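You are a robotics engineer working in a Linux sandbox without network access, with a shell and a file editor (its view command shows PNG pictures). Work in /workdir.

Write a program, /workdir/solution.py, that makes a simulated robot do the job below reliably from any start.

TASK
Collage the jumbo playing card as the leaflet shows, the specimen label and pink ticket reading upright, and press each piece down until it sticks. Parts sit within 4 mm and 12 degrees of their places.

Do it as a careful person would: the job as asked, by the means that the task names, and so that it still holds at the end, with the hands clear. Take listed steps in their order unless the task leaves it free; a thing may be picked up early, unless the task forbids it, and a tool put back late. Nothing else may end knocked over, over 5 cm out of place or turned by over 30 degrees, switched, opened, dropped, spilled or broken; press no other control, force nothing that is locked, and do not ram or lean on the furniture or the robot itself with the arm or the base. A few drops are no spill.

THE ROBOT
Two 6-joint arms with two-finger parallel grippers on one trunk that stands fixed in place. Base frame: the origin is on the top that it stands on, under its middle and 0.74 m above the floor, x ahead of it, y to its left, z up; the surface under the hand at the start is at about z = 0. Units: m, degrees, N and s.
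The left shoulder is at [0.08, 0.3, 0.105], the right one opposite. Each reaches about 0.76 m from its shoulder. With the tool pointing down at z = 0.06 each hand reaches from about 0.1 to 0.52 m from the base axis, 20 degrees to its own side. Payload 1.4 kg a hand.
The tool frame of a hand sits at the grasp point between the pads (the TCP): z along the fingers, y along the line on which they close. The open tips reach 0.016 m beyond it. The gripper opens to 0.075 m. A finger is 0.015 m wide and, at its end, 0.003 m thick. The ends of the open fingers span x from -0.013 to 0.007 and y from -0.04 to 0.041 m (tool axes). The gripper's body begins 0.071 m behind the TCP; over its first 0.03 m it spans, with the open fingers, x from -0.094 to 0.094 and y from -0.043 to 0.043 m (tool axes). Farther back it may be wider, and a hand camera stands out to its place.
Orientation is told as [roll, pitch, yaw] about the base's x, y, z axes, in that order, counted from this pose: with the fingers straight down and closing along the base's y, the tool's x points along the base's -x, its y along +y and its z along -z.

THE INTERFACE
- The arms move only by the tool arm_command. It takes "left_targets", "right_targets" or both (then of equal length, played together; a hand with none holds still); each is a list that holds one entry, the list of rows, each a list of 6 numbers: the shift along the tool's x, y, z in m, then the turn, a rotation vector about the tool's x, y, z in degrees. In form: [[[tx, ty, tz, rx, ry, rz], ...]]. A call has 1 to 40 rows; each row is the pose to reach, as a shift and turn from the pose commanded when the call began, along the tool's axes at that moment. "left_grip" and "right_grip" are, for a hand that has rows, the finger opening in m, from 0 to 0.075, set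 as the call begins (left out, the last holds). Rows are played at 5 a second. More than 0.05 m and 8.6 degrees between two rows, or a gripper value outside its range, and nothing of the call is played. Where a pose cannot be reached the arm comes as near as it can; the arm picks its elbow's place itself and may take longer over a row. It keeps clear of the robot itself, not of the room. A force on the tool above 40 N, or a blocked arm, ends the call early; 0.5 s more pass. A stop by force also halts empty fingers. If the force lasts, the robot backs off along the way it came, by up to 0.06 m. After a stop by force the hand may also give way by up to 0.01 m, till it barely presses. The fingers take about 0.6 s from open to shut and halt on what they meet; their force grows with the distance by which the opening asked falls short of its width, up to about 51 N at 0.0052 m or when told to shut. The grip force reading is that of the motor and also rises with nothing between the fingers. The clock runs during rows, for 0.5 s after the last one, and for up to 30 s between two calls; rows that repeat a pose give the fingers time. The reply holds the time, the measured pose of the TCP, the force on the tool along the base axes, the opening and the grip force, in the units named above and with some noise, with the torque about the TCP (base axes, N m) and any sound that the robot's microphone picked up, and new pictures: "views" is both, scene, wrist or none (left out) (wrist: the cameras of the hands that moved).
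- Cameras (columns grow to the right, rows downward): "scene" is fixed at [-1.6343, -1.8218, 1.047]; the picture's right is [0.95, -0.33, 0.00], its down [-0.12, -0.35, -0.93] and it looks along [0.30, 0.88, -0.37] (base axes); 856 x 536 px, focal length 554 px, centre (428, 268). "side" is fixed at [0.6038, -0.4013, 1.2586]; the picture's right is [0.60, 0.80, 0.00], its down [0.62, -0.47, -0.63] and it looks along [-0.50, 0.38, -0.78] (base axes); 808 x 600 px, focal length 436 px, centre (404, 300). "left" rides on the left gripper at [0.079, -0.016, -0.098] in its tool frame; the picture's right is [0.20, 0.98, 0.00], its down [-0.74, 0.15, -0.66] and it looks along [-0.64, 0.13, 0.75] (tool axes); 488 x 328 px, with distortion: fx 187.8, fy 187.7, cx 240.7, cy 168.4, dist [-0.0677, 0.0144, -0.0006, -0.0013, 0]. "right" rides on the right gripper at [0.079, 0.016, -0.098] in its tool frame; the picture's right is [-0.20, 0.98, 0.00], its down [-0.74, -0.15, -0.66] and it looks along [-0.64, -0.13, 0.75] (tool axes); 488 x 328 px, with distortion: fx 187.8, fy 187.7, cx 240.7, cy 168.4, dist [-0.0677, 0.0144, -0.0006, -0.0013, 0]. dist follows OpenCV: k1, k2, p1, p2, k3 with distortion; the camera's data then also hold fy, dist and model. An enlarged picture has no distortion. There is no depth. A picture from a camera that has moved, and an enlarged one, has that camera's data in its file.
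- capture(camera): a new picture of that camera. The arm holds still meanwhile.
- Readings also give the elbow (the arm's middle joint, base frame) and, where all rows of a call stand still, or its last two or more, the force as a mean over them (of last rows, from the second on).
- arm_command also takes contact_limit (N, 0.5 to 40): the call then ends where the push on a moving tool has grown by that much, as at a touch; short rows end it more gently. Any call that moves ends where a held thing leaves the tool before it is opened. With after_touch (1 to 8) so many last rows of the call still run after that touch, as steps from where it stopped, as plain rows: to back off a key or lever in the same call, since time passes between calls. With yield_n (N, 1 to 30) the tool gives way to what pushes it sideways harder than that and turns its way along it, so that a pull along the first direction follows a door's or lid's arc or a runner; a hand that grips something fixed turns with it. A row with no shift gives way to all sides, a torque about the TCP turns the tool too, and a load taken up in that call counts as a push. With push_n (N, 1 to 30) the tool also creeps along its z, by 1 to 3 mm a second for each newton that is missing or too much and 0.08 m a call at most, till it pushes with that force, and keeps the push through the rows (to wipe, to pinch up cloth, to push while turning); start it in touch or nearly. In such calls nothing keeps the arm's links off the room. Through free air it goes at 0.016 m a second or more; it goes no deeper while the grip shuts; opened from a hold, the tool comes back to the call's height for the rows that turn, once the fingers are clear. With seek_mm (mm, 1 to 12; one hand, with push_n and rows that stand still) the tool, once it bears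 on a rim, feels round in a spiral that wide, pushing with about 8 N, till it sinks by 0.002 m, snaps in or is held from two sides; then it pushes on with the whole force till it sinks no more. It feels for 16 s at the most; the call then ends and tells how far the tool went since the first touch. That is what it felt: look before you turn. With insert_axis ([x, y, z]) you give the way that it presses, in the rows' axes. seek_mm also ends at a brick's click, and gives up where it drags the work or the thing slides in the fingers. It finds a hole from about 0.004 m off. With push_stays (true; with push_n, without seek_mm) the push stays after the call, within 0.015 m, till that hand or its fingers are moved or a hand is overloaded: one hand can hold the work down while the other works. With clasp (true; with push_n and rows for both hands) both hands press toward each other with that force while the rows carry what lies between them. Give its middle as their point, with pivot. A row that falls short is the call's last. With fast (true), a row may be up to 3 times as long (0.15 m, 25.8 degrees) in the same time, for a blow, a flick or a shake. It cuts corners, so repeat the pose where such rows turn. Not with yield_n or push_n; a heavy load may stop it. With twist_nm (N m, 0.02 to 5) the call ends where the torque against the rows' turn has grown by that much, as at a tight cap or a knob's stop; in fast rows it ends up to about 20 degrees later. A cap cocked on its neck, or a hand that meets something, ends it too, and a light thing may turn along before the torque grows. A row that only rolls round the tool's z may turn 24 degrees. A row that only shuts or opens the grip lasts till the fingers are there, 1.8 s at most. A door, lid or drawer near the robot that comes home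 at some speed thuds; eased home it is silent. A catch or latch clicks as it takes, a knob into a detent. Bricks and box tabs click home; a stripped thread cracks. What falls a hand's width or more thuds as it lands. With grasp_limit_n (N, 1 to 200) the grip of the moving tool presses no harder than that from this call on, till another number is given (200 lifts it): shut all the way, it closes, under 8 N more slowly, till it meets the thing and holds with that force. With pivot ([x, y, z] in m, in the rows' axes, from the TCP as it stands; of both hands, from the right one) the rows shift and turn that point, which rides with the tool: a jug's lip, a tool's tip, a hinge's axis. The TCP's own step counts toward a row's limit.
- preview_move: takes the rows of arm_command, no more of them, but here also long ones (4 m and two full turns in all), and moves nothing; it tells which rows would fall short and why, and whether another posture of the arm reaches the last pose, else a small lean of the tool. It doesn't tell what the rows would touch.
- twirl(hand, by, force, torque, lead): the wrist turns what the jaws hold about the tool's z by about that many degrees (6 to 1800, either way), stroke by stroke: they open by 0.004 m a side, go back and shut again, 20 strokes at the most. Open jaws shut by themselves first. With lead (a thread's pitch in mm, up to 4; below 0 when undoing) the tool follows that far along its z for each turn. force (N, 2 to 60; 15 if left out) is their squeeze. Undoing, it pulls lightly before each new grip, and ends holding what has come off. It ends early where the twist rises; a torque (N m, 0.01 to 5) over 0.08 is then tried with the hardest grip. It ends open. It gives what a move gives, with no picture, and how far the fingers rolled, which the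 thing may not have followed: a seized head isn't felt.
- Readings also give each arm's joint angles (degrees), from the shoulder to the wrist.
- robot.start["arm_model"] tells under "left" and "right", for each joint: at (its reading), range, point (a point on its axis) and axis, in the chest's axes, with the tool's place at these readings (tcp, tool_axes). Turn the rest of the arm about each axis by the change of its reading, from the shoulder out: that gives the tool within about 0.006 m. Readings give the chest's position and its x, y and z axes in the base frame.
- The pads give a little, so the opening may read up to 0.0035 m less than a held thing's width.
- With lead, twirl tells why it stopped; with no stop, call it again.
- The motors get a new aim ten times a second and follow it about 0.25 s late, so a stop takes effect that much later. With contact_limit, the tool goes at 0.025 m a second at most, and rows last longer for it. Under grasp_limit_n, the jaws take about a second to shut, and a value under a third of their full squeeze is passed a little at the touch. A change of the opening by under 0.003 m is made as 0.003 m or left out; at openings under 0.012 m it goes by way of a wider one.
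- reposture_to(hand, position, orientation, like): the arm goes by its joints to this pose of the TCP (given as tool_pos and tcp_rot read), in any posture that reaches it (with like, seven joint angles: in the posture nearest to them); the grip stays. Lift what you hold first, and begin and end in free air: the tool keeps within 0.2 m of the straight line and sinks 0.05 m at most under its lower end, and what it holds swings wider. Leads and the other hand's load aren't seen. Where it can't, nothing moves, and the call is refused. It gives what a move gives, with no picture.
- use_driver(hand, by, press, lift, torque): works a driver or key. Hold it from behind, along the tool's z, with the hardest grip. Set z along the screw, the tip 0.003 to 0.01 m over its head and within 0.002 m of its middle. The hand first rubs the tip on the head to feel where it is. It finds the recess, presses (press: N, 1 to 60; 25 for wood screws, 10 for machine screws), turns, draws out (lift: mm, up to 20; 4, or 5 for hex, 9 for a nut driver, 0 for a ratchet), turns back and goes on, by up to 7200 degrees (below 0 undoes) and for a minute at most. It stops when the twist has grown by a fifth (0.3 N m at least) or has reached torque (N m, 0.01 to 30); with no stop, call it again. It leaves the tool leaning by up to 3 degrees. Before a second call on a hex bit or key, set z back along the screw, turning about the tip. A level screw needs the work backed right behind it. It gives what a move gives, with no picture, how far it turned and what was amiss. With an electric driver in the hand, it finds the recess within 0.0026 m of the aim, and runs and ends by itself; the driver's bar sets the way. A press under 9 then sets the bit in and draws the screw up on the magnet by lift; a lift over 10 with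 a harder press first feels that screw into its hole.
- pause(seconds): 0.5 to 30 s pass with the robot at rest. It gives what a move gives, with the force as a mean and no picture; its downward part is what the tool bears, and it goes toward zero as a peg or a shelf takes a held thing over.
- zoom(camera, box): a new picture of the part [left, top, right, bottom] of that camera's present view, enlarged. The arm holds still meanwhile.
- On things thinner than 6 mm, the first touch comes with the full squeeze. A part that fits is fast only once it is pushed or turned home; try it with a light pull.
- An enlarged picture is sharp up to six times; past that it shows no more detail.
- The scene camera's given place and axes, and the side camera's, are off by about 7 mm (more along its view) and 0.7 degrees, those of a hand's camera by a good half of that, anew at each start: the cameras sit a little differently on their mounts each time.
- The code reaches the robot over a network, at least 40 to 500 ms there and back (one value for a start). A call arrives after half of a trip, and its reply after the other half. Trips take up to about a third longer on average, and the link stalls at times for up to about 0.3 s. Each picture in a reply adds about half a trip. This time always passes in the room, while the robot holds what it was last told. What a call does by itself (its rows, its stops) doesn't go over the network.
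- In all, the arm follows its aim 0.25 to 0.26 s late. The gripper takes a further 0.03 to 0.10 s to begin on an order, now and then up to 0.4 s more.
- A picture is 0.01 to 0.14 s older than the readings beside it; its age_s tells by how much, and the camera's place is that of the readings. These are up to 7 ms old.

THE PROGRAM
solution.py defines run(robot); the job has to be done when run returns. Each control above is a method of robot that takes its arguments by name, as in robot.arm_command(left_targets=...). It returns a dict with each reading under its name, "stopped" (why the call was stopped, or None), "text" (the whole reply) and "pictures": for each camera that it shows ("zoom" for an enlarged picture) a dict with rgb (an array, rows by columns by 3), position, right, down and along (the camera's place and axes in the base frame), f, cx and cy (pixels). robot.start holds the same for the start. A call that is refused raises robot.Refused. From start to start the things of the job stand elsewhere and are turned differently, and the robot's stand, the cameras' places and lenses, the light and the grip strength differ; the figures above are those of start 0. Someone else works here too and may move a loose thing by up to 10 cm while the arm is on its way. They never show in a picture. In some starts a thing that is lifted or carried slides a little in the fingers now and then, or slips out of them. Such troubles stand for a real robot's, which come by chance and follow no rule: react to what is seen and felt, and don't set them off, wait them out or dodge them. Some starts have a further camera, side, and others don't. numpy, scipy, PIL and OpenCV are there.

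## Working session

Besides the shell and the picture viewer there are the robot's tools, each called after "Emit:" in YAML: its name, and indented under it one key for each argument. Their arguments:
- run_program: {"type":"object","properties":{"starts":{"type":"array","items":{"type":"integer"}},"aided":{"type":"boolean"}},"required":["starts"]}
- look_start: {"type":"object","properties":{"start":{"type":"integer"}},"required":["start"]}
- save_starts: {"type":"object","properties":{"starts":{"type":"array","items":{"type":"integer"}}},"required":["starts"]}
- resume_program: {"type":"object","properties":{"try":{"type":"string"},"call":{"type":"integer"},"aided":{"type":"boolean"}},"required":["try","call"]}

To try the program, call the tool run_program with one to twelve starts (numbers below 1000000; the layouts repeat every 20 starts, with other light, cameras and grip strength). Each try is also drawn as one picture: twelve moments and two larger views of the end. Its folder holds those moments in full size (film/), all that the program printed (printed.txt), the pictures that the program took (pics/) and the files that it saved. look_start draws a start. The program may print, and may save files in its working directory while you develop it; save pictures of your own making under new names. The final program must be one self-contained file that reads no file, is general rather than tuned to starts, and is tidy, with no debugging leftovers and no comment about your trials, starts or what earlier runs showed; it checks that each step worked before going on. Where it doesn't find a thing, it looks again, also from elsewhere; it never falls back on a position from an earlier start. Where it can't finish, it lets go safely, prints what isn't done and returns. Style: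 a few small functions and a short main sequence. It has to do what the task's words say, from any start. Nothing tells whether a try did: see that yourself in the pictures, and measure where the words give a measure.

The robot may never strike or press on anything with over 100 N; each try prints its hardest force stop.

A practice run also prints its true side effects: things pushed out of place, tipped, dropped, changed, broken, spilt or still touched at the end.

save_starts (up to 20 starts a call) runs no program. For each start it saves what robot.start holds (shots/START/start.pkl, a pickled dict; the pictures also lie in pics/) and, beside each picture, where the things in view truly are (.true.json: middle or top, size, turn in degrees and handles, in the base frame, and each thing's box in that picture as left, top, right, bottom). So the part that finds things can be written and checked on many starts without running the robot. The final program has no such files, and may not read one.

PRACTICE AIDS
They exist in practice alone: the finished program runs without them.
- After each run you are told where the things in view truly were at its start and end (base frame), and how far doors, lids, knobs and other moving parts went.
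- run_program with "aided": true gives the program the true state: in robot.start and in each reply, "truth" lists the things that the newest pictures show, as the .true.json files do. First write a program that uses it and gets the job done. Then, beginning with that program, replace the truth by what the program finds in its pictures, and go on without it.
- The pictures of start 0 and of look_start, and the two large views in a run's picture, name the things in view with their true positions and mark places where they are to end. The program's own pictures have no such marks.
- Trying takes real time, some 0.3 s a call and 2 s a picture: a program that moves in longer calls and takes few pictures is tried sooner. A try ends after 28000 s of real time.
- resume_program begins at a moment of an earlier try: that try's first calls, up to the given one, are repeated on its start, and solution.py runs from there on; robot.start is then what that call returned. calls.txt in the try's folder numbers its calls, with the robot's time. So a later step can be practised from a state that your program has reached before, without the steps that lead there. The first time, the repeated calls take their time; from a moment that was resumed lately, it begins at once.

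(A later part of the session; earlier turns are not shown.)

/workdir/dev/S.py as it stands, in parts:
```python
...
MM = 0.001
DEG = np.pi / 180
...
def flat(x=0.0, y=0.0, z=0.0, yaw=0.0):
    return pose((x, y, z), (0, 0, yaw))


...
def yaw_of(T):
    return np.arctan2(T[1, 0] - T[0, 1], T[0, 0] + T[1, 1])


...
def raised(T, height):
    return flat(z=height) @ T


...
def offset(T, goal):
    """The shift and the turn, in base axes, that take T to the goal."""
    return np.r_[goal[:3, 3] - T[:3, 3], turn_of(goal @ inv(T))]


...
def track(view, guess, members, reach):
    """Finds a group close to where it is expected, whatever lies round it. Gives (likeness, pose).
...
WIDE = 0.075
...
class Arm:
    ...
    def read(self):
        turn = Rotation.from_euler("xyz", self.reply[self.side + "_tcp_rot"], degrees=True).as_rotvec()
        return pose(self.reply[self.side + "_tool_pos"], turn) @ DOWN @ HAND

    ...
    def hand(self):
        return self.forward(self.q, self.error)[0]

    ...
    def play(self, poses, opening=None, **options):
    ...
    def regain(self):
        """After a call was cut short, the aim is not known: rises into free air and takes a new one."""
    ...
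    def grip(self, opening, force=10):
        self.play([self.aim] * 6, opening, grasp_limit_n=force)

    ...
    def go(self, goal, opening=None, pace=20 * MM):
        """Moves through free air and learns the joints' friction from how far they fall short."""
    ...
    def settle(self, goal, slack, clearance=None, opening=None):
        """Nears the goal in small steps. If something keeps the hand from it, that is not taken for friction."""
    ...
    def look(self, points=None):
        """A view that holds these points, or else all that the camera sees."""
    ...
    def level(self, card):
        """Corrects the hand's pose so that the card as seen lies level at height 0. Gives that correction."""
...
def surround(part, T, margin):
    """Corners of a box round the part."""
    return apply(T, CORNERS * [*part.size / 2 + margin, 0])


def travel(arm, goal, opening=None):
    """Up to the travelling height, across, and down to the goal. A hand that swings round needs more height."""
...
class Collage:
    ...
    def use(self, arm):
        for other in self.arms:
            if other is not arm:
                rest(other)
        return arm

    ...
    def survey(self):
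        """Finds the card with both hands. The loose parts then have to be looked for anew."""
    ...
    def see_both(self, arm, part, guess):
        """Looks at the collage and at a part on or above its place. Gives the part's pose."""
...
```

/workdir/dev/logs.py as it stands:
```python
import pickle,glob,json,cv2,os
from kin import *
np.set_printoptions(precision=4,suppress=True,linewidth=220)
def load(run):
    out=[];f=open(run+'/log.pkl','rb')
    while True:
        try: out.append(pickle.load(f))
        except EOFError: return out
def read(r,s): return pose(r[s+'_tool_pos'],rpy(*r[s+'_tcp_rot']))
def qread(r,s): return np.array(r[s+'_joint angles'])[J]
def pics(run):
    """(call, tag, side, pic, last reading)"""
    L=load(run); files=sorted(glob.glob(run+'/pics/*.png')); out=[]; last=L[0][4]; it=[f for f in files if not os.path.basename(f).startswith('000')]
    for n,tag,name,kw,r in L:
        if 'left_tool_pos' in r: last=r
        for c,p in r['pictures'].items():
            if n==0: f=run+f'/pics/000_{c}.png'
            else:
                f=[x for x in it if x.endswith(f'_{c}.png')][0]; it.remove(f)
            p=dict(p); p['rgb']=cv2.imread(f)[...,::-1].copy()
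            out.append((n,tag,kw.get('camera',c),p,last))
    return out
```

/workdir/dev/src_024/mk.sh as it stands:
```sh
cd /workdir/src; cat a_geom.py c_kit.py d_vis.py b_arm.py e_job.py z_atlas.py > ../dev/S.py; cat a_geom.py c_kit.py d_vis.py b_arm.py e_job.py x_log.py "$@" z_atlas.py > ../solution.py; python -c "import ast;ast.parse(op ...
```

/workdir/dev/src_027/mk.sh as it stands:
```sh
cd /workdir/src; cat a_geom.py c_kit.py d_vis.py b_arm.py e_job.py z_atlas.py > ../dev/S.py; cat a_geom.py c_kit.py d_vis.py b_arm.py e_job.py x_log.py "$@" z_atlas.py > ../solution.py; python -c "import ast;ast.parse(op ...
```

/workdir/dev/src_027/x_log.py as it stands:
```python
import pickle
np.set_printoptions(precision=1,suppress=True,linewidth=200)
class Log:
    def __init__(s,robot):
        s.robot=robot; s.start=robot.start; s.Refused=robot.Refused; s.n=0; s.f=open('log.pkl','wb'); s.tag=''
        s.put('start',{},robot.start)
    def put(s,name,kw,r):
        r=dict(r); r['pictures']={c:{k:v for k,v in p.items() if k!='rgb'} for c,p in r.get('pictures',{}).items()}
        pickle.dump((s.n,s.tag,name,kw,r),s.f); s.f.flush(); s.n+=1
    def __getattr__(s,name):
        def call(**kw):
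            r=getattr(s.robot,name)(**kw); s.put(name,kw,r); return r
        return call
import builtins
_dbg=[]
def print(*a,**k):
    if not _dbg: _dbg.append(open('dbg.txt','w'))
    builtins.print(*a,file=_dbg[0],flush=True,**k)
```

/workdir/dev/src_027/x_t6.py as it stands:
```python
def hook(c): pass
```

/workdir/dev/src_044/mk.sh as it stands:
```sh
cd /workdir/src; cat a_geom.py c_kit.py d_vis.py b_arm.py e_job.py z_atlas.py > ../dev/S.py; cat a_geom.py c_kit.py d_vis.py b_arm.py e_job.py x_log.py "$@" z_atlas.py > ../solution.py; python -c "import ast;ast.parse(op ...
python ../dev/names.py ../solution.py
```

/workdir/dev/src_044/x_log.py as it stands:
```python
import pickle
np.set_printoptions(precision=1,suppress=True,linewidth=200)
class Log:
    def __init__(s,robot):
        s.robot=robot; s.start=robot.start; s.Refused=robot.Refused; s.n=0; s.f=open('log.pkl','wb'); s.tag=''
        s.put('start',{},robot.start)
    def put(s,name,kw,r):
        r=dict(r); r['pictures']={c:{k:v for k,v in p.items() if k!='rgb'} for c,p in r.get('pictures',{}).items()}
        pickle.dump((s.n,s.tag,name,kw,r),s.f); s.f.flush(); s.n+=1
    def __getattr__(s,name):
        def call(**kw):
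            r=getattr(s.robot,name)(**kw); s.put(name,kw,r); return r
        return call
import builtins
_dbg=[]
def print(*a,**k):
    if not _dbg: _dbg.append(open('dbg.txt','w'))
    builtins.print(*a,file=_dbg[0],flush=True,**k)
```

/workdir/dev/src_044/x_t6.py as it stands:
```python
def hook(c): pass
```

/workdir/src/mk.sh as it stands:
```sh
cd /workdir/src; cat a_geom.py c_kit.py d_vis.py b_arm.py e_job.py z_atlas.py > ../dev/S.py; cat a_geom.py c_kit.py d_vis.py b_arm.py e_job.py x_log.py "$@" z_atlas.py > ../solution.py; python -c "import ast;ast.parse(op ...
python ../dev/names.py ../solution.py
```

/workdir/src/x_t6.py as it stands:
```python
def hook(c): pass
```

```bash
cd /workdir/src; cat d_vis.py; head -c 600 z_atlas.py; echo; tail -c 400 z_atlas.py; ls /workdir /workdir/tries 2>/dev/null | tail -40
```

```text
SHADED, FAINT, GOOD, FOUND, SURE = 0.38, 0.55, 0.7, 0.8, 0.92
INSIDE = -0.6 * MM
STRIPE = 1.7 * MM
STIFF, LIMP = 0.15 * DEG, 4 * DEG
# Sections through a finger in mm: height, near and far edge, inner face, outer face at the near and far edge.
FINGER = [(0, -6.2, 6, 0.1, 2.85, 2.3), (26.7, -6.3, 29, 0.8, 7.55, 4), (70, -6.4, 63.3, 3.5, 25.8, 26.2)]


def finger_solids(opening):
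    """The two fingers as convex point sets in the hand frame."""
    solids = []
    for side in (1, -1):
        rings = [[(x * MM, side * (opening / 2 + y * MM), height * MM)
                  for x, y in ((near, inner), (far, inner), (near, outer_near), (far, outer_far))]
                 for height, near, far, inner, outer_near, outer_far in FINGER]
        solids += [np.array(lower + upper) for lower, upper in zip(rings, rings[1:])]
    return solids


def camera_pose(picture):
    return pose(picture["position"], turn_of(np.c_[picture["right"], picture["down"], picture["along"]]))


class View:
    """A picture without distortion, with its camera's pose and the solids that hide parts of it."""

    def __init__(self, picture, hand, mount, hiders):
        self.rgb, self.hand, self.camera, self.hiders = picture["rgb"].astype(np.float32), hand, hand @ mount, hiders
        f = picture["f"]
        self.lens = np.array([[f, 0, picture["cx"] - 0.5], [0, f, picture["cy"] - 0.5], [0, 0, 1]])

    def project(self, points):
        rays = apply(inv(self.camera), points) @ self.lens.T
        return rays[..., :2] / rays[..., 2:]

    def holds(self, pixel, margin):
        return np.all(pixel > margin) and np.all(pixel < np.array(self.rgb.shape[1::-1]) - margin)

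    def middle(self, height):
        """A level pose at that height in the middle of what a hand sees that points down."""
        return flat(self.camera[0, 3] + 0.07, self.camera[1, 3], height)

    def sharpness(self, T):
        """Pixels to the metre at T."""
        return self.lens[0, 0] / norm(T[:3, 3] - self.camera[:3, 3])


def outline_of(view, solids):
    """Points on the solids' joint outline in the view, and its outward normals in the picture."""
    hulls = [solid[cv2.convexHull(view.project(solid).astype(np.float32), returnPoints=False)[:, 0]] for solid in solids]
    rings, points, normals = [view.project(hull).astype(np.float32) for hull in hulls], [], []
    for hull, ring in zip(hulls, rings):
        for start, end, (dx, dy) in zip(np.roll(hull, 1, axis=0), hull, ring - np.roll(ring, 1, axis=0)):
            normal = np.array([dy, -dx]) / np.hypot(dx, dy)
            for point in np.linspace(start, end, int(np.hypot(dx, dy) / 4) + 3)[1:-1]:
                beside = view.project(point) + 2 * normal
                if view.holds(beside, 15) and all(cv2.pointPolygonTest(other, beside, False) < 0 for other in rings):
                    points.append(point)
                    normals.append(normal)
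    return np.array(points), np.array(normals)


def fit_outline(view, solids, camera):
    """Moves the camera till the dark solids' outline lies on edges. Gives its pose and the share that does."""
    light, change = np.log(view.rgb.max(axis=2) + 20), np.zeros(6)
    view.camera = camera
    for reach in (45, 30, 15, 6, 3):
        points, normals = outline_of(view, solids)
        steps = np.arange(-reach, reach, 0.25)
        probes = (view.project(points)[:, None] + steps[:, None] * normals[:, None]).astype(np.float32)
        profiles = cv2.remap(cv2.GaussianBlur(light, (0, 0), 1 + reach / 30), probes, None, cv2.INTER_CUBIC,
                             borderMode=cv2.BORDER_REPLICATE)
        edges = probes[np.arange(len(points)), np.argmax(profiles[:, 8:] - profiles[:, :-8], axis=1) + 4]

        def misfit(x):
            view.camera = camera @ pose(x[:3] * MM, x[3:] * DEG)
            gaps = np.sum((view.project(points) - edges) * normals, axis=1)
            return np.r_[np.arctan(gaps / (reach / 4)) * 0.5, x[:3] / 4, x[3:] / 0.4]

        change = least_squares(misfit, change).x
    return camera @ pose(change[:3] * MM, change[3:] * DEG), np.mean(abs(misfit(change)[:-6]) < 0.5)


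class Plan:
    """A view redrawn square on the plane of pose T, out to `half` on either side, with `scale` pixels a metre."""

    def __init__(self, view, T, half, scale):
        self.view, self.T, self.scale = view, T, scale
        self.eye = apply(inv(T), view.camera[:3, 3])
        self.middle = np.ceil(np.ones(2) * half * scale)
        self.size = tuple((2 * self.middle + 1).astype(int))
        to_plane = np.array([[1, 0, -self.middle[0]], [0, -1, self.middle[1]], [0, 0, scale]])
        warp = view.lens @ (inv(view.camera) @ T)[:3, [0, 1, 3]] @ to_plane
        flags = cv2.INTER_LINEAR | cv2.WARP_INVERSE_MAP
        self.seen = cv2.warpPerspective(shrunk(view.rgb, view.sharpness(T) / scale), warp, self.size, flags=flags,
                                        borderMode=cv2.BORDER_REPLICATE)
        self.clear = cv2.warpPerspective(np.ones(view.rgb.shape[:2], np.uint8), warp, self.size, flags=flags)
        for solid in view.hiders:
            self.hide(self.clear, apply(inv(T), solid))

    def pixels(self, points):
        rays = points - self.eye
        on_plane = self.eye[:2] + rays[:, :2] * (self.eye[2] / np.maximum(-rays[:, 2:], 5 * MM))
        return (on_plane * (1, -1) * self.scale + self.middle).astype(np.float32)

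    def hide(self, mask, solid):
        hull = np.round(cv2.convexHull(self.pixels(solid))).astype(np.int32)
        cv2.fillConvexPoly(mask, hull, 0)
        cv2.polylines(mask, [hull], True, 0, max(1, round(1.6 * MM * self.scale)))

    def draw(self, members, rim):
        """How the (part, pose in T) pairs should look: colours, where they show, and their heights."""
        colours, heights = np.zeros_like(self.seen), np.zeros(self.clear.shape)
        shown = np.zeros_like(self.clear)
        for part, at in sorted(members, key=lambda member: member[1][2, 3]):
            corners = np.array([(0, 0, 0), (0.01, 0, 0), (0, 0.01, 0)])
            in_print = corners[:, :2] * (1, -1) * part.scale + (np.array(part.art.shape[1::-1]) - 1) / 2
            warp = cv2.getAffineTransform(in_print.astype(np.float32), self.pixels(apply(at, corners)))
            art = cv2.warpAffine(shrunk(part.art, part.scale / self.scale), warp, self.size,
                                 borderMode=cv2.BORDER_REPLICATE)
            edge = [np.round(self.pixels(apply(at, part.outline)) * 16).astype(np.int32)]
            face = cv2.fillPoly(np.zeros_like(shown), edge, 1, shift=4)
            cv2.polylines(face, edge, True, int(rim > 0), max(1, round(2 * abs(rim) * self.scale)), shift=4)
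            self.hide(shown, apply(at, part.solid))
            face = face > 0
            colours[face], heights[face], shown[face] = art[face], at[2, 3], 1
        return colours, shown, heights


def shrunk(image, factor):
    """The image smoothed for being sampled that many times more coarsely."""
    return cv2.GaussianBlur(image, (0, 0), 0.45 * np.sqrt(factor ** 2 - 1)) if factor > 1.2 else image


def pattern(image, mask):
    """The image's fine pattern within the mask, free of shading and colour cast."""
    weight = np.dstack([mask] * 3).astype(np.float32)
    fine, coarse = (cv2.GaussianBlur(np.sqrt(image + 8) * weight, (0, 0), sigma)
                    / (cv2.GaussianBlur(weight, (0, 0), sigma) + 1e-4) for sigma in (1.0, 3.5))
    detail = (fine - coarse) / (coarse + 1e-3)
    return detail * weight / np.sqrt(np.sum(detail ** 2 * weight) / (weight.sum() + 1) + 1e-9)


def tints(image, mask):
    """Brightness and, weighing more, hue. What lies outside the mask takes the commonest colour."""
    layers = np.log(image + 10) @ np.float32([(0.33, 5, 1.5), (0.33, -5, 1.5), (0.33, 0, -3)])
    return (layers - np.median(layers[mask > 0], axis=0)) * mask[..., None] if mask.any() else layers * 0


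def whiteness(image, mask):
    """Near 1 where the image is as white as it gets, and near 0 on anything coloured or shaded."""
    white = np.percentile(image[mask > 0], 99.5) + 1 if mask.any() else 255
    layers = np.minimum(image.min(axis=2, keepdims=True) / white, 1).repeat(3, axis=2) ** 4
    return (layers * mask[..., None]).astype(np.float32)


def extent(members):
    return abs(np.vstack([apply(at, part.outline) for part, at in members])[:, :2]).max(0) + 4 * MM


def scales(view, T, members, pixels=48):
    """The coarsest and the finest scale at which a group is compared with the view."""
    finest = min(members[0][0].scale, view.sharpness(T))
    return min(finest, max(1 / MM, pixels / extent(members).max())), finest


def fit_step(view, T, members, scale, rim):
    """How alike the group at T and the view are, and the normal equations for a better T."""
    plan = Plan(view, T, extent(members) + max(rim, 0), scale)
    colours, shown, heights = plan.draw(members, rim)
    mask = shown & plan.clear
    rows, columns = np.nonzero(cv2.erode(mask, np.ones((3, 3))))
    if len(rows) < max(20, min(0.3 * shown.sum(), (30 * MM * scale) ** 2)):
        return 0, np.zeros((6, 6)), np.zeros(6)
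    seen, model = pattern(plan.seen, mask), pattern(colours, mask)
    down, right = (slope[rows, columns] for slope in np.gradient((seen + model) * scale / 2, axis=(0, 1)))
    seen, model = seen[rows, columns], model[rows, columns]
    rays = np.c_[columns - plan.middle[0], plan.middle[1] - rows, 0 * rows] / scale - plan.eye
    points = plan.eye + rays * (1 - heights[rows, columns, None] / plan.eye[2])
    slopes = np.stack([right, -down, (right * rays[:, :1] - down * rays[:, 1:2]) / plan.eye[2]], axis=-1)
    J = np.concatenate([slopes, np.cross(points[:, None], slopes)], axis=-1).reshape(-1, 6)
    likeness = np.sum(seen * model) / (norm(seen) * norm(model) + 1e-9)
    weights = np.repeat(0.01 / max(1 - likeness, 0.03) / (1 + np.mean((model - seen) ** 2, axis=1)), 3)
    return likeness, J.T * weights @ J, J.T * weights @ (model - seen).ravel()


def refine(view, T, members, tilt, rough=False):
    """Fits the pose of a rigid group of parts to the view, coarse to fine. Gives (likeness, pose).

    A rough fit goes by the group's outline on the board, and reaches farther."""
    guess, (coarse, fine) = T, scales(view, T, members, 24 if rough else 48)
    stiffness = np.diag([(5 * MM) ** -2] * 3 + [tilt ** -2] * 2 + [(5 * DEG) ** -2]) / (10 if rough else 1)
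    for scale in np.geomspace(*((coarse / 4, coarse) if rough else (coarse, fine)), 3):
        for _ in range(8):
            likeness, matrix, pull = fit_step(view, T, members, scale, 4 / scale if rough else INSIDE)
            step = np.linalg.solve(matrix + stiffness, pull - stiffness @ offset(np.eye(4), inv(guess) @ T))
            T = T @ pose(step[:3], step[3:])
            if norm(step[:3]) + norm(step[3:]) * norm(extent(members)) < 0.25 / scale:
                break
    return likeness, T


def search(view, T, members, reach, turns, scale, rim, feature=tints):
    """Slides and turns a group over its plane. Gives the best (likeness, pose) for each turn, best first."""
    wide = Plan(view, T, norm(extent(members)) + reach + 2 / scale, scale)
    seen, found = feature(wide.seen, wide.clear), []
    for turn in turns:
        group = [(part, flat(yaw=turn) @ at) for part, at in members]
        near = Plan(view, T, extent(group), scale)
        colours, shown, _ = near.draw(group, rim)
        model, weight = feature(colours, shown), shown.astype(np.float32)
        model = (model - model[shown > 0].mean(0)) * weight[..., None]
        left, top = (wide.middle - near.middle - np.ceil(reach * scale)).astype(int)
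        window = seen[top:len(seen) - top, left:seen.shape[1] - left]
        *sums, squares = (cv2.matchTemplate(layer, weight, cv2.TM_CCORR)
                          for layer in (*cv2.split(window), np.sum(window ** 2, axis=2)))
        power = squares - np.sum(np.square(sums), axis=0) / weight.sum() + np.sum(model ** 2)
        _, best, _, corner = cv2.minMaxLoc(2 * cv2.matchTemplate(window, model, cv2.TM_CCORR) / power)
        found.append((best, T @ flat(*(corner - np.ceil(reach * scale)) * (1, -1) / scale, 0, turn)))
    return sorted(found, key=lambda item: -item[0])


def all_turns(part, scale):
    """Turns that lie two or three pixels apart at the part's rim."""
    return np.linspace(0, 2 * np.pi, 4 * int(part.radius * scale * 0.6 + 1), endpoint=False)


def best_of(*fits):
    return max(fits, key=lambda fit: fit[0])


def best_fit(view, found, members, tilt):
    """Refines the first few distinct finds. Gives the best (likeness, pose)."""
    starts = []
    for _, T in found:
        if all(norm(offset(T, other) / np.repeat([0.9 * MM, 10 * DEG], 3)) > 1 for other in starts):
            starts.append(T)
    return best_of(*(refine(view, T, members, tilt) for T in starts[:4]))


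def identify(view, guess, members, reach):
    """Finds a group near the guess, however it is turned: by its outline on the board, or by its print alone."""
    part = members[0][0]
    coarse, fine = (min(pixels / min(part.radius, 24 * MM), view.sharpness(guess)) for pixels in (12, 24))
    outlined = search(view, guess, members, reach, all_turns(part, coarse), coarse, PRINT_RIM)[0][1]
    aslant = refine(view, outlined, members, LIMP, rough=True)[1]
    best = (0, guess)
    for middle, within in ((outlined, 2.5 * MM), (aslant, 2.5 * MM), (guess, reach)):
        if best[0] < SURE:
            found = search(view, middle, members, within, all_turns(part, fine), fine, INSIDE)
            best = best_of(best, best_fit(view, found, members, LIMP))
    return best


def track(view, guess, members, reach):
    """Finds a group close to where it is expected, whatever lies round it. Gives (likeness, pose).

    It keeps its tilt unless another fits clearly better. A striped print is also tried one stripe farther."""
    scale, turns = scales(view, guess, members)[0], np.array([0, -4, 4]) * DEG
    found = [search(view, guess, members, reach, turns, scale, rim, feature)[0]
             for rim, feature in ((INSIDE, tints), (INSIDE, pattern), (PRINT_RIM, tints))]
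    hops = STRIPE * np.r_[np.eye(2), -np.eye(2)] if members[0][0].radius < 25 * MM else []
    best = best_fit(view, [(0, guess)] + found, members, STIFF)
    while True:
        rival = best_of(refine(view, best[1], members, LIMP),
                        *(refine(view, best[1] @ flat(*hop), members, STIFF) for hop in hops))
        if rival[0] < best[0] + 0.004:
            return best
        best = rival


def either_way(view, fit, members, likely):
    """The better of a fit and its half turn. If the print hardly tells them apart, the one nearer the likely pose."""
    fits = fit, track(view, fit[1] @ flat(yaw=np.pi), members, 2 * MM)
    return max(fits, key=lambda fit: fit[0] + 0.006 * np.cos(yaw_of(inv(likely) @ fit[1])))


def trace(view, guess, members, reach):
    """Finds a white back close to where it is expected. Its outline does not tell its height, so that is kept."""
    part = members[0][0]
    turns = np.arange(-12, 13, 3) * DEG if part.alike <= 2 else [0]
    return search(view, guess, members, reach, turns, min(2 / MM, 40 / part.radius), 1.5 * MM, whiteness)[0]


# The prints of the kit as WebP pictures, in the order of KIT.
PRINTS = """
UklGRiQFAABXRUJQVlA4IBgFAADwPQCdASoLAYABPt1mr06opiSiLFHaGRAbiWkvDvf+ibsx3EzpsVpedJVbk1dvSANTZcTHwjDbI+BLxV2ThnSfAkI8OAqD
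CJV91U2HrDkAuX/GA8NZfo7D3qIt7u1KqxGvyCdPoXNCov6/hDDhG6DzQ4E5+01l2sONJRZT6T83XAebv5K1hH7SUfkPFZBQtF7DvJuYL3TF3CWZV12a2bRL
tFpv2fbh+a3jDFacuHRXWtm0K6LiWgQ8whubtIp3C6UNYNrdMUAdO61s2iXaMkLcEFOiCsUjvQtCPUOITQmWnda2bNbCOjmKAOnda2bQhaL5reKAOnda2bQb
5nV+FawFR76IKwDsRSIxFgKj30QVgHYikRiLAVHvogrAOxFHKXxROWzaFR74rW/Pcr/F3bFO61raqKfL/Ih07rWzaDfMozn9ASC8AY3GsKW72evFCGLUM72d
/mNzzFZwEEfYlJWNZOg+wj9NZJC+CguFRxwjOI
EiSHz67D9i68TiemSwqnE1loeZe/GgbWDrYE4vOBPTVo56DM4iNQHh6yLd83aKk8ByaXku2j8Yc7u2vRqrK1BKZ+RbhR89TjB4YV/5tLuAFTDAXYcX7U
7wdBM4c8EI7yTUeDL5dVJYsVdmQnGOpee5f9HUlR3S2dmH/ODrsG0ftITfBpayGNQ2i9hU30rMemn1pGdcTnWrnHHbVHT/slA+YuEbu8eUILAJZKWyFFfXcK
2vk5epzCwLR/Zwggs+lMfrIDstNkEQkZ7T3o2vmr3s9nAqJjGwOUPekmJHBg9wNfD2KhM/duA2rd7h0Tu2NlWtS6v8BjIEq5pWbN4aJ4ZbTSHsRlVbWAxvoX
HfMD6XCQgFuwsB061uFW4csBjCQAAAAAAAA=
"""
/workdir:
dev
lst.py
pics
runs
shots
solution.py
src
start0
```

```bash
cd /workdir/runs; ls | tail -20; ls 044_start37; tail -3 044_start37/calls.txt | cut -c1-250; cat 044_start37/printed.txt | tail -30 | cut -c1-250; grep -h "PUSH\|SHOVE\|MOVED" */dbg.txt | cut -c1-200 | tail -50
```

```text
043_start20
043_start22
043_start24
043_start25
043_start30
043_start31
043_start32
043_start33
043_start34
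043_start35
044_start36
044_start37
044_start38
044_start39
044_start46
044_start49
045_start11
045_start3
045_start5
045_start7
calls.txt
dbg.txt
film
film.png
log.pkl
pics
printed.txt
solution.py
475 930.8 s arm_command
476 930.9 s zoom
477 937.4 s arm_command
SHOVE pink ticket 8.0 [-1.1  0.9 -0.2] [ 3.8 -4.5  2.7] [ 0.2  2.3 -0.9] []
SHOVE pink ticket 13.000000000000002 [-0.7  0.6 -0.2] [ 3.1 -5.3  2.1] [ 0.1  4.3 -1.4] []
SHOVE pink ticket 20.0 [-0.5  0.1 -0.3] [ 3.5 -4.8  1.7] [-0.1 10.4 -1.1] []
PUSH 10.0 [ 0.9 -0.6 -0.1] [ 3.4 -2.   4. ] [ 1.3 -2.  -0.2] []
SHOVE script strip 8.0 [-1.1  0.9 -0.4] [ 3.9 -4.6  2.4] [-0.6  2.  -1.4] []
SHOVE script strip 13.000000000000002 [ 0.5 -0.1 -0.1] [ 4.2 -4.4  1.9] [-0.1  4.5 -1.2] []
SHOVE script strip 20.0 [-2.1  1.1 -0.6] [ 3.6 -6.   2.1] [ 0.1  5.2 -1. ] []
SHOVE script strip 30.0 [-1.3  1.  -1. ] [ 3.6 -7.1  1. ] [ 1.   5.3 -0.9] []
PUSH 55.0 [-0.5  0.3  0.1] [ 2.   1.6 21.6] [ 1.9 -2.4 -2.2] []
SHOVE pink ticket 22.0 [-1.7  2.2 -0.8] [ 2.9 -5.8  2.1] [ 0.9  4.9 -1. ] []
SHOVE pink ticket 30.0 [-0.6  0.8 -0.6] [ 2.9 -7.3  1.4] [ 1.6  5.  -1.2] []
SHOVE pink ticket 40.0 [ 1.4 -1.2  0.2] [ 1.9 -8.9  0.7] [ 0.9  5.6 -0.9] []
PUSH 55.0 [-0.1 -0.4 -0.4] [ 1.9  0.8 21.1] [ 2.  -2.8 -2.1] []
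SHOVE script strip 22.0 [ 1.  -0.3  0.1] [ 3.8 -5.9  1.6] [ 1.5  4.9 -1.1] []
SHOVE script strip 30.0 [-1.5  1.1 -0.9] [ 3.9 -4.   1.6] [ 0.8 19.2 -1.4] []
PUSH 30.0 [ 0.1 -0.2 -0.3] [ 2.9 -1.4 12.6] [ 1.  -1.2 -1.2] []
SHOVE pink ticket 19.0 [-1.2  1.2 -0.4] [ 3.5 -5.9  2.2] [ 1.1  5.  -1.4] []
MOVED [-0. -0.  0.] now off [-0.2 -0.3 -0.2]
SHOVE sky panel 17.0 [-4.2  3.3 -1.3] [ 3.7 -5.4  1.5] [-0.3  4.7 -1. ] []
MOVED [-0.2  0.  -0.1] now off [ 0.2  0.  -0.1]
```

```bash
cd /workdir/src; cat > x_t13.py <<'E'
_run=run
def run(robot):
    class R:
        Refused=robot.Refused
        def __getattr__(s,n): return getattr(robot,n)
    r=R(); st=dict(robot.start); pics={}
    for side in ('left','right'):
        rep=robot.capture(camera=side); pics[side]=rep['pictures'][side]
        st.update({k:v for k,v in rep.items() if k.startswith(side)})
    st['pictures']=pics; r.start=st; _run(r)
def shove(c,arm,part,yaw,depth,aside=0):
    hold,width=part.hold(yaw*DEG,aside*MM)
    best=None
    for flip in (0,180):
        T=arm.card@part.place@hold@flat(y=-(width/2+6*MM),z=2.3*MM)@flat(yaw=flip*DEG)
        if best is None or abs(yaw_of(T))<abs(yaw_of(best[0])): best=T,(1 if flip==0 else -1)
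    start,sg=best
    travel(arm,raised(start,22*MM),WIDE); c.see_both(arm,part,arm.card@part.place)
    start=arm.card@part.place@hold@flat(y=-(width/2+6*MM),z=2.3*MM)@flat(yaw=(0 if sg>0 else 180)*DEG)
    arm.grip(0,30); arm.settle(raised(start,14*MM),1*MM); arm.settle(raised(start,4*MM),1*MM); arm.settle(start,0.7*MM)
    a=arm.aim
    arm.play([a@flat(y=sg*d) for d in np.linspace(0,depth,int(depth/0.003)+2)[1:]]+[a@flat(y=sg*depth)]*10)
    print('\nSHOVE',part.name,depth*1e3,np.array(arm.reply[arm.side+'_wrist_force']),(inv(start)@arm.hand())[:3,3]*1e3)
    arm.play([a@flat(y=sg*depth*s) for s in(0.75,0.5,0.25,0)]); arm.go(raised(start,20*MM),pace=5*MM)
    arm.grip(WIDE); T=c.see_both(arm,part,arm.card@part.place)
    print('\nMOVED',offset(part.place,inv(arm.card)@T)*[1e3,1e3,1e3,57,57,57])
def hook(c):
    for p in c.parts: p.pose=p.place; p.sticks=True; c.stuck.append((p,p.place))
    for arm in c.arms: arm.adrift=True; arm.regain(); arm.grip(WIDE)
    c.survey()
    P={p.name:p for p in c.parts}; arm=c.use(c.arms[0])
    for depth in (19,34):
        for name,yaw,aside in (('script strip',180,0),('sky panel',90,0),('lace border',-90,0),('number label',180,0),('finch',180,0)):
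            try: shove(c,arm,P[name],yaw-P[name].place.__class__ and yaw-yaw_of(P[name].place)/DEG if False else yaw-yaw_of(P[name].place)/DEG,depth*MM,aside)
            except Trouble as t:
                print('TROUBLE',name,t)
                if arm.adrift: arm.regain()
    c.add=lambda part: False
E
sed -i 's/yaw-P\[name\].place.__class__ and yaw-yaw_of(P\[name\].place)\/DEG if False else //' x_t13.py; sh mk.sh x_t13.py; cat ../runs/044_start37/dbg.txt | grep CHECK | tail -26 | awk 'NR%2==0' | cut -c1-100
```

```text
   CHECK sky panel [-0.2  0.9 -0.1] [-0.  -0.2 -0. ]
   CHECK lace border [-0.1 -0.3 -0. ] [-0.  -0.1  0.2]
   CHECK script strip [ 0.2  0.7 -0.2] [-0.  -0.   0.2]
   CHECK pink ticket [ 0.6  0.4 -0. ] [-0.   0.   0.7]
   CHECK specimen label [0.5 0.1 0.1] [-0.1 -0.   0.3]
   CHECK leaf [-0.2  0.4  0.3] [-0.1 -0.   0.2]
   CHECK leaf [-0.2  1.3  0.3] [-0.1  0.  -0. ]
   CHECK cornflower [0.2 0.3 0.4] [-0.2  0.1  0.1]
   CHECK finch [0.4 0.8 0.3] [ 0.1 -0.1 -0.1]
   CHECK wing [ 0.5 -0.5 -0. ] [0.  0.1 0.2]
   CHECK number label [-0.1  1.2 -0.2] [-0. -0.  0.]
   CHECK white flower [0.8 0.4 0.1] [-0.   0.1  0. ]
   CHECK yellow centre [ 0.9 -0.3  0.2] [ 0.   0.  -0.1]
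```

Emit:
resume_program:
  try: "044_start37"
  call: 477

```text
start 37: the program ran to its end; ended at 1087 s after 49 calls; force stops 0; side effects: none; picture: runs/046_start37/film.png
truly, at the start (base frame, m): sky panel middle [0.435, 0.16, 0.02], turned -90.0 degrees; blue script strip middle [0.435, 0.25, 0.02], turned -90.0 degrees; lace border middle [0.265, 0.185, 0.02], turned -90.0 degrees; specimen label middle [0.33, 0.16, 0.02], turned -90.0 degrees; pink ticket middle [0.33, 0.24, 0.02], turned -90.0 degrees; finch cutout middle [0.45, -0.104, 0.02], turned -90.0 degrees; large cornflower middle [0.45, -0.185, 0.02], turned -90.0 degrees; bird number label middle [0.29, 0.3, 0.02], turned 0.0 degrees; wing cutout middle [0.36, -0.105, 0.02], turned -70.0 degrees; small white flower middle [0.36, -0.175, 0.02], turned -90.0 degrees; yellow flower center middle [0.36, -0.24, 0.02], turned -90.0 degrees; king of clubs card middle [0.365, 0.02, 0.011], turned -90.0 degrees; collage project board middle [0.365, 0.02, 0.009], turned -90.0 degrees; collage leaflet middle [0.635, 0.02, 0.133], turned -90.0 degrees
truly, at the end (base frame, m): sky panel middle [0.378, 0.012, 0.014], turned -90.0 degrees; blue script strip middle [0.371, 0.051, 0.014], turned -90.0 degrees; lace border middle [0.31, 0.02, 0.014], turned -90.0 degrees; specimen label middle [0.326, 0.04, 0.014], turned -90.0 degrees; finch cutout middle [0.402, 0.01, 0.018], turned -90.0 degrees; large cornflower middle [0.367, 0.012, 0.018], turned -90.0 degrees; bird number label middle [0.383, 0.051, 0.018], turned 0.0 degrees; wing cutout middle [0.4, 0.01, 0.022], turned -50.0 degrees; small white flower middle [0.367, 0.011, 0.022], turned -90.0 degrees; yellow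 flower center middle [0.366, 0.011, 0.026], turned -90.0 degrees; collage project board middle [0.365, 0.02, 0.009], turned -90.0 degrees; king of clubs card middle [0.364, 0.019, 0.011], turned -90.0 degrees
```

```bash
cd /workdir/runs/046_start37; cut -c1-200 dbg.txt | tail -40; cat printed.txt | tail; tail -4 calls.txt
```

```text
mount left [-0.6  0.9 -3.5] 0.98
  spot playing card  0.66 0.83 [365.1  22.6   1.6] -89.5 0.6
card left [366.   22.7   0. ] -89.5302513714667 error [ 0.4 -0.4 -0. ]
mount right [-4.2  4.1  1.6] 0.97
  spot playing card  0.65 0.87 [366.5  18.2   2.3] -90.1 0.9
card right [366.2  19.6   0. ] -90.07603122596373 error [ 0.8 -0.4 -0.1]
   again 0.00 0.11   like 0.11TROUBLE script strip it is not where it should be
   again 0.00 0.13   like 0.13TROUBLE sky panel it is not where it should be
   again 0.00 0.14   like 0.14TROUBLE lace border it is not where it should be
   again 0.00 0.21   like 0.21TROUBLE number label it is not where it should be
   again 0.00 0.21   like 0.21TROUBLE finch it is not where it should be
   again 0.00 0.12   like 0.12TROUBLE script strip it is not where it should be
   again 0.00 0.11   like 0.11TROUBLE sky panel it is not where it should be
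   again 0.00 0.13   like 0.13TROUBLE lace border it is not where it should be
   again 0.24 0.26   like 0.24TROUBLE number label it is not where it should be
   again 0.00 0.20   like 0.20TROUBLE finch it is not where it should be
All pieces are in their places and pressed down.
523 1075.7 s zoom
524 1079.6 s arm_command
525 1079.7 s zoom
526 1087.0 s arm_command
```

```bash
cd /workdir/src; PYTHONPATH=../dev python - <<'E'
s=open('x_t13.py').read()
s=s.replace("c.see_both(arm,part,arm.card@part.place)\n    start","relevel(c,arm,part)\n    start")
s=s.replace("""    arm.grip(WIDE); T=c.see_both(arm,part,arm.card@part.place)
    print('\\nMOVED',offset(part.place,inv(arm.card)@T)*[1e3,1e3,1e3,57,57,57])
""","""    arm.grip(WIDE); relevel(c,arm,part)
def relevel(c,arm,part):
    view=arm.look(surround(c.card,arm.card,5*MM)); l,card=track(view,arm.card,c.stuck,15*MM); old=arm.card; arm.level(card)
    print('   card %.2f'%l,offset(old,arm.card)*[1e3,1e3,1e3,57,57,57])
""")
open('x_t13.py','w').write(s)
E
sh mk.sh x_t13.py
```

```text
(no output)
```

Emit:
resume_program:
  try: "044_start37"
  call: 477

```text
start 37: the program ran to its end; ended at 1258 s after 142 calls; force stops 0; side effects: none; picture: runs/047_start37/film.png
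truly, at the start (base frame, m): sky panel middle [0.435, 0.16, 0.02], turned -90.0 degrees; blue script strip middle [0.435, 0.25, 0.02], turned -90.0 degrees; lace border middle [0.265, 0.185, 0.02], turned -90.0 degrees; specimen label middle [0.33, 0.16, 0.02], turned -90.0 degrees; pink ticket middle [0.33, 0.24, 0.02], turned -90.0 degrees; finch cutout middle [0.45, -0.104, 0.02], turned -90.0 degrees; large cornflower middle [0.45, -0.185, 0.02], turned -90.0 degrees; bird number label middle [0.29, 0.3, 0.02], turned 0.0 degrees; wing cutout middle [0.36, -0.105, 0.02], turned -70.0 degrees; small white flower middle [0.36, -0.175, 0.02], turned -90.0 degrees; yellow flower center middle [0.36, -0.24, 0.02], turned -90.0 degrees; king of clubs card middle [0.365, 0.02, 0.011], turned -90.0 degrees; collage project board middle [0.365, 0.02, 0.009], turned -90.0 degrees; collage leaflet middle [0.635, 0.02, 0.133], turned -90.0 degrees
truly, at the end (base frame, m): sky panel middle [0.382, 0.027, 0.015], turned -91.0 degrees; blue script strip middle [0.352, 0.07, 0.013], turned -90.0 degrees; lace border middle [0.311, 0.02, 0.014], turned -91.0 degrees; specimen label middle [0.327, 0.04, 0.014], turned -91.0 degrees; pink ticket middle [0.326, 0.006, 0.015], turned -91.0 degrees; finch cutout middle [0.406, 0.025, 0.02], turned -91.0 degrees; large cornflower middle [0.37, 0.027, 0.019], turned -91.0 degrees; leaf cutout middle [0.347, 0.013, 0.019], turned -83.0 degrees; leaf cutout middle [0.346, 0.041, 0.019], turned -99.0 degrees; bird number label middle [0.364, 0.071, 0.017], turned -1.0 degrees; wing cutout middle [0.403, 0.025, 0.024], turned -51.0 degrees; small white flower middle [0.37, 0.026, 0.023], turned -91.0 degrees; yellow flower center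 middle [0.369, 0.026, 0.027], turned -91.0 degrees; collage project board middle [0.365, 0.02, 0.009], turned -90.0 degrees; king of clubs card middle [0.365, 0.019, 0.012], turned -91.0 degrees
```

```bash
cd /workdir/runs/047_start37; cut -c1-200 dbg.txt | tail -60
```

```text
mount left [-0.6  1.  -3.5] 0.98
  spot playing card  0.66 0.83 [364.9  22.7   1.6] -89.6 0.6
card left [365.8  22.9   0. ] -89.56051998733581 error [ 0.5 -0.4 -0. ]
mount right [-4.1  4.1  1.6] 0.97
  spot playing card  0.65 0.87 [366.8  18.5   2.7] -90.1 0.8
card right [366.4  19.7  -0. ] -90.0888934475199 error [ 0.8 -0.3 -0. ]
   card 0.81 [ 0.1 -1.1  0.   0.   0.  -0.5]

SHOVE script strip 19.0 [ 6.  -2.2  1.1] [-0.4 -6.3 -1.2]
   card 0.81 [-0.3 -0.1  0.  -0.  -0.  -0.2]
   card 0.81 [-1.7 -1.9  0.  -0.  -0.   0.2]

SHOVE sky panel 19.0 [ 4.7 -6.   2. ] [ 0.7  6.5 -2.5]
   card 0.81 [0.  1.1 0.  0.  0.  0. ]
   card 0.81 [1.6 1.4 0.  0.  0.  0.4]

SHOVE lace border 19.0 [-2.7  3.5  0.2] [  1.6 -17.8   4.4]
   card 0.82 [-0.3 -0.7 -0.  -0.  -0.  -0.2]
   card 0.81 [ 1.   0.9  0.   0.   0.  -0.4]

SHOVE number label 19.0 [ 6.7 -2.8  0.3] [ 0.2 -3.2 -4.8]
   card 0.81 [-0.5  0.   0.  -0.  -0.  -0. ]
TROUBLE finch out of reach
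TROUBLE script strip out of reach
   card 0.82 [-1.5 -1.1  0.  -0.  -0.   0.3]

SHOVE sky panel 34.0 [ 4.  -5.6  1.1] [ 2.3 20.7 -2.6]
   card 0.54 [1.1 0.3 0.  0.  0.  0.2]
   card 0.54 [ 0.4  0.6  0.   0.  -0.  -0.1]

SHOVE lace border 34.0 [-3.1  3.  -1.5] [  1.5 -31.8   5.1]
   card 0.58 [-0.7 -0.   0.  -0.   0.   0.1]
   card 0.57 [ 0.2  0.   0.  -0.   0.  -0.1]

SHOVE number label 34.0 [ 4.5 -3.   1.6] [ -1.4 -24.6  -1.7]
   card 0.54 [-0.4  0.1  0.  -0.  -0.   0. ]
   card 0.53 [-0.2 -0.6  0.  -0.   0.  -0.1]

SHOVE finch 34.0 [ 9.4 -3.5  1.9] [ 1.2 -3.7 -0.6]
   card 0.54 [ 0.9 -1.5  0.  -0.  -0.  -1.3]
All pieces are in their places and pressed down.
```

View /workdir/runs/047_start37/film.png

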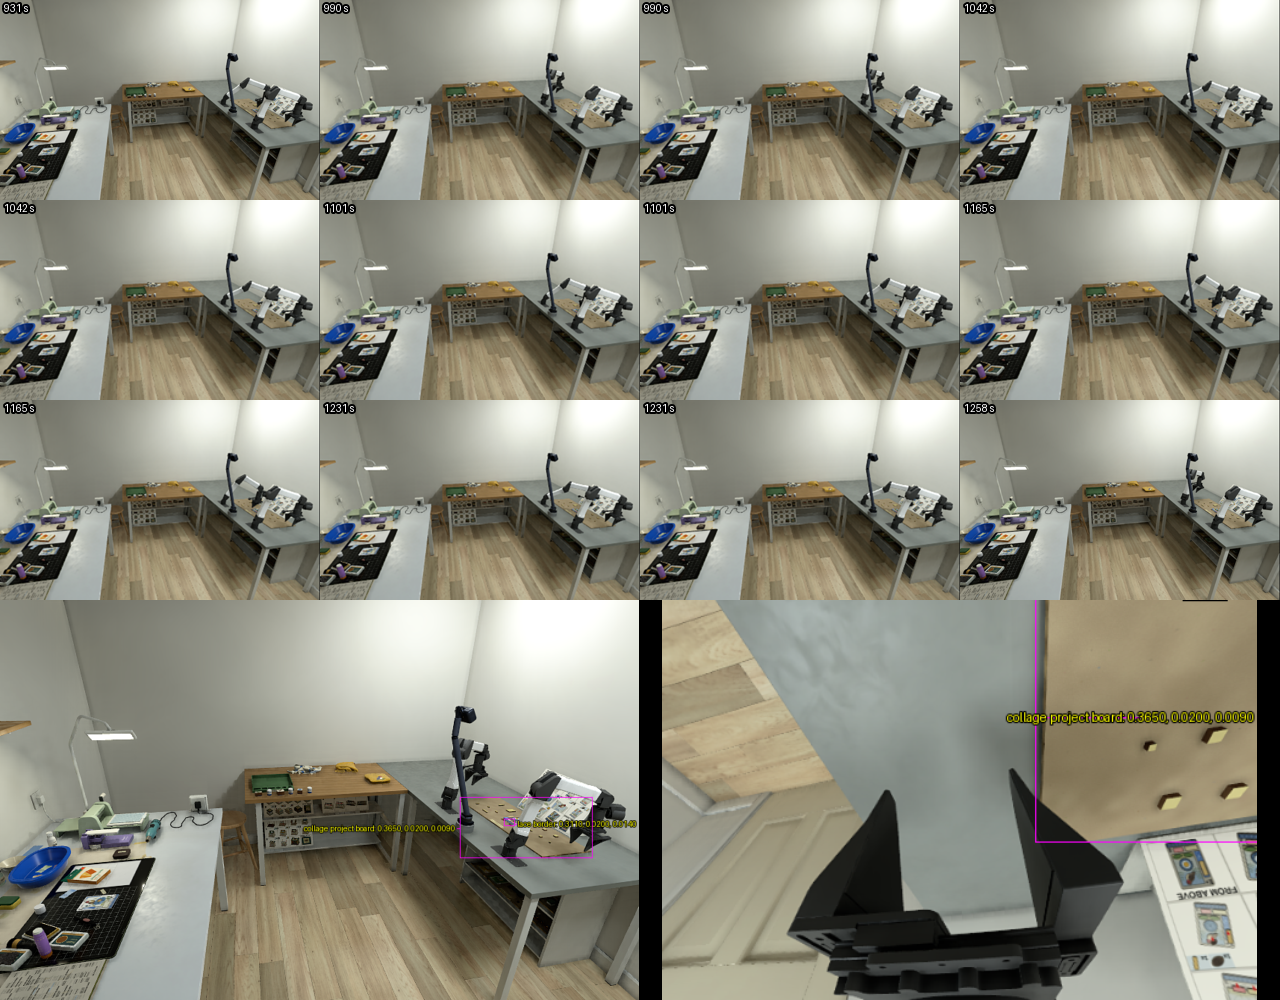

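```bash
cd /workdir/src; sh mk.sh x_t6.py; cd ../runs/045_start7; grep -n "lace" dbg.txt | cut -c1-150 | head -50; cat ../../dev/zi.py; cat ../../dev/ll.py
```

```text
8:  spot lace border  0.80 0.98 [215.8  83.6  10.3] -88.5 0.4
73:lace border: out of reach
74:TROUBLE lace border out of reach call 170
75:lace border left [0. 0. 0.] call 176 
82:lace border: the grip missed
83:TROUBLE lace border the grip missed call 183
84:lace border right [  9.4  -0.  179.8] call 185 
95:lace border: the grip missed
96:TROUBLE lace border the grip missed call 228
97:lace border right [  0.   0. 180.] call 230 
108:lace border: the grip missed
109:TROUBLE lace border the grip missed call 271
110:lace border left [0. 0. 0.] call 273 
121:lace border: the grip missed
122:TROUBLE lace border the grip missed call 316
123:lace border left [0. 0. 0.] call 318 
134:lace border: the grip missed
135:TROUBLE lace border the grip missed call 358
136:lace border right [  9.4  -0.  179.8] call 360 
147:lace border: the grip missed
148:TROUBLE lace border the grip missed call 403
149:lace border right [  0.   0. 180.] call 405 
160:lace border: the grip missed
161:TROUBLE lace border the grip missed call 446
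162:lace border left [0. 0. 0.] call 448 
173:lace border: the grip missed
174:TROUBLE lace border the grip missed call 491
175:Not done: lace border, script strip, pink ticket, specimen label, leaf, leaf, cornflower, finch, wing, number label, white flower, yellow centre
# zi.py RUN call... : picture index of the first zoom at/after each call -> contact sheet
import sys,glob,cv2,numpy as np
from logs import load
ims=[]
for spec in sys.argv[1:]:
    run,calls=spec.split(':'); run=glob.glob('/workdir/runs/%s'%run)[0]; L=load(run); Z=[n for n,t,nm,k,r in L if nm=='zoom']; fs=sorted(glob.glob(run+'/pics/*_zoom.png'),key=lambda f:int(f.split('/')[-1].split('_')[0]))
    for c in calls.split(','):
        i=min(np.searchsorted(Z,int(c)),len(Z)-1); im=cv2.resize(cv2.imread(fs[i]),(488,327)); cv2.putText(im,'%s call %d'%(run.split('/')[-1],Z[i]),(4,14),0,0.5,(0,0,255),1); ims.append(im)
while len(ims)%3: ims.append(ims[0]*0)
cv2.imwrite('/tmp/a.png',np.vstack([np.hstack(ims[i:i+3]) for i in range(0,len(ims),3)]))
# ll.py RUN lo hi side : brief list of calls
from logs import *
import sys
np.set_printoptions(precision=1,suppress=True,linewidth=220)
L=load('../runs/'+sys.argv[1]); s=sys.argv[4]
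for n,t,nm,k,r in L[int(sys.argv[2]):int(sys.argv[3])]:
    if nm=='zoom' : print(n,'zoom'); continue
    rows=k.get(s+'_targets',[[]])[0]
    print(n,nm[:7],'t%.0f'%r['t'],len(rows),np.array(r[s+'_tool_pos'])*1e3,np.array(r[s+'_tcp_rot']),'F',np.array(r[s+'_wrist_force']),'w%.1f'%(r[s+'_width']*1e3),np.array(r[s+'_joint angles'])[J],r['stopped'] or '',[l for l in r['text'].split('\n') if ':' not in l[:24] or 'sound' in l][:2] or '')
```

```bash
cd /workdir/runs/045_start7; sed -n 60,135p dbg.txt | cut -c1-170; cd ../../dev; python zi.py 045_start7:178,181,224,226,267,269
```

```text
   like 0.99   loose [227.1  98.5   2.5] -93.5 tilt 0.1 moved [ 0.1  0.5 -0. ]
   pick gap [ 6.3 -1.2 -6.3]
   like 0.99   loose [227.   99.2   2.4] -93.6 tilt 0.0 moved [-0.   0.6 -0.1]
   pick gap [ 6.3 -1.2 -6.4]
   grip 7.0 12.0 32.3
HOOK TROUBLE the grip missed
CUT None t: 352.0
left_tool_pos: [0.2141, 0.1014, 0.0329]
left_tcp_rot: [-3.7, 16.7, -91.4]
left_wrist_force: [-1.0, -1.6, 0.1]
left_mean force: [-0.2, -0.78, 0.6]
left_torque: [0.0, -0.01, 0.03]
left_width: 0
lace border: out of reach
TROUBLE lace border out of reach call 170
lace border left [0. 0. 0.] call 176 
   like 0.98   loose [224.9 100.2   3. ] -88.7 tilt 0.2 moved [-2.1  1.   0.6]
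   like 0.99   loose [224.3 100.    3.1] -88.8 tilt 0.1 moved [-0.6 -0.2  0.1]
   pick gap [-1.2  0.3 -8.8]
   like 0.99   loose [224.2 100.    2.9] -88.8 tilt 0.1 moved [-0.1  0.1 -0.2]
   pick gap [-0.2 -0.9 -0.9]
   grip 18.599999999999998 12.0 11.0
lace border: the grip missed
TROUBLE lace border the grip missed call 183
lace border right [  9.4  -0.  179.8] call 185 
   like 0.96   loose [224.   98.7   7.6] -92.7 tilt 0.4 moved [-7.1 -9.1  4.7]
   like 0.98   loose [223.4  99.    7.3] -92.6 tilt 0.5 moved [-0.6  0.3 -0.3]
   pick gap [-2.2  1.1 -7.7]
   like 0.98   loose [225.3  98.    7. ] -92.9 tilt 0.5 moved [ 1.8 -1.  -0.4]
   pick gap [ 4.1  1.1 -2.3]
   like 0.98   loose [225.8  97.7   6.9] -92.9 tilt 0.5 moved [ 0.6 -0.3 -0.1]
   pick gap [ 4.1  1.1 -2.3]
   like 0.98   loose [225.9  97.9   7. ] -92.9 tilt 0.5 moved [0.  0.2 0.1]
   pick gap [ 4.   1.1 -2.3]
   grip 18.599999999999998 12.00000000000001 10.8
lace border: the grip missed
TROUBLE lace border the grip missed call 228
lace border right [  0.   0. 180.] call 230 
   like 0.95   loose [221.8  98.1   7.2] -92.6 tilt 0.2 moved [-4.1  0.1  0.3]
   like 0.99   loose [222.5  98.    7.4] -92.7 tilt 0.4 moved [ 0.7 -0.1  0.2]
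   pick gap [-0.8 -0.3 -6. ]
   like 0.99   loose [224.   97.8   7.1] -92.8 tilt 0.4 moved [ 1.4 -0.2 -0.3]
   pick gap [ 2.2  0.1 -1.9]
   like 0.99   loose [224.4  97.6   6.9] -92.9 tilt 0.4 moved [ 0.4 -0.2 -0.2]
   pick gap [ 2.2  0.1 -1.9]
   like 0.99   loose [224.4  97.7   7. ] -92.8 tilt 0.4 moved [0.1 0.2 0.1]
   pick gap [ 2.2  0.  -1.8]
   grip 18.9 12.00000000000001 7.3
lace border: the grip missed
TROUBLE lace border the grip missed call 271
lace border left [0. 0. 0.] call 273 
   like 0.98   loose [225.9 101.    3.1] -88.8 tilt 0.0 moved [ 7.7 11.5 -3.9]
   like 0.99   loose [225.8 100.4   2.9] -88.9 tilt 0.1 moved [-0.1 -0.7 -0.2]
   pick gap [-0.3 -0.8 -7.5]
   like 0.99   loose [226.7 100.7   2.9] -88.8 tilt 0.1 moved [0.9 0.3 0. ]
   pick gap [ 3.5 -1.3 -1.1]
   like 0.99   loose [226.8 100.8   2.8] -88.8 tilt 0.1 moved [ 0.1  0.1 -0. ]
   pick gap [ 3.5 -1.3 -1.1]
   like 0.99   loose [226.7 100.7   2.8] -88.8 tilt 0.1 moved [-0.1 -0.2  0. ]
   pick gap [ 3.5 -1.3 -1.1]
   grip 18.599999999999998 12.0 13.6
lace border: the grip missed
TROUBLE lace border the grip missed call 316
lace border left [0. 0. 0.] call 318 
   like 0.98   loose [225.3 100.7   2.6] -88.8 tilt 0.1 moved [-1.4  0.1 -0.3]
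   like 0.99   loose [224.1  99.8   2.9] -89.0 tilt 0.1 moved [-1.2 -0.9  0.3]
   pick gap [-0.9 -1.1 -7.9]
   like 0.99   loose [224.7  99.9   2.7] -89.0 tilt 0.1 moved [ 0.5  0.1 -0.2]
   pick gap [ 2.6 -1.2 -0.8]
   like 0.99   loose [224.9 100.1   3. ] -88.9 tilt 0.1 moved [0.3 0.2 0.4]
   pick gap [ 2.6 -1.2 -1.2]
   like 0.99   loose [225.2 100.4   3.1] -88.8 tilt 0.1 moved [0.2 0.3 0.1]
   pick gap [ 2.6 -1.2 -1.3]
   grip 18.9 12.0 6.1
lace border: the grip missed
TROUBLE lace border the grip missed call 358
```

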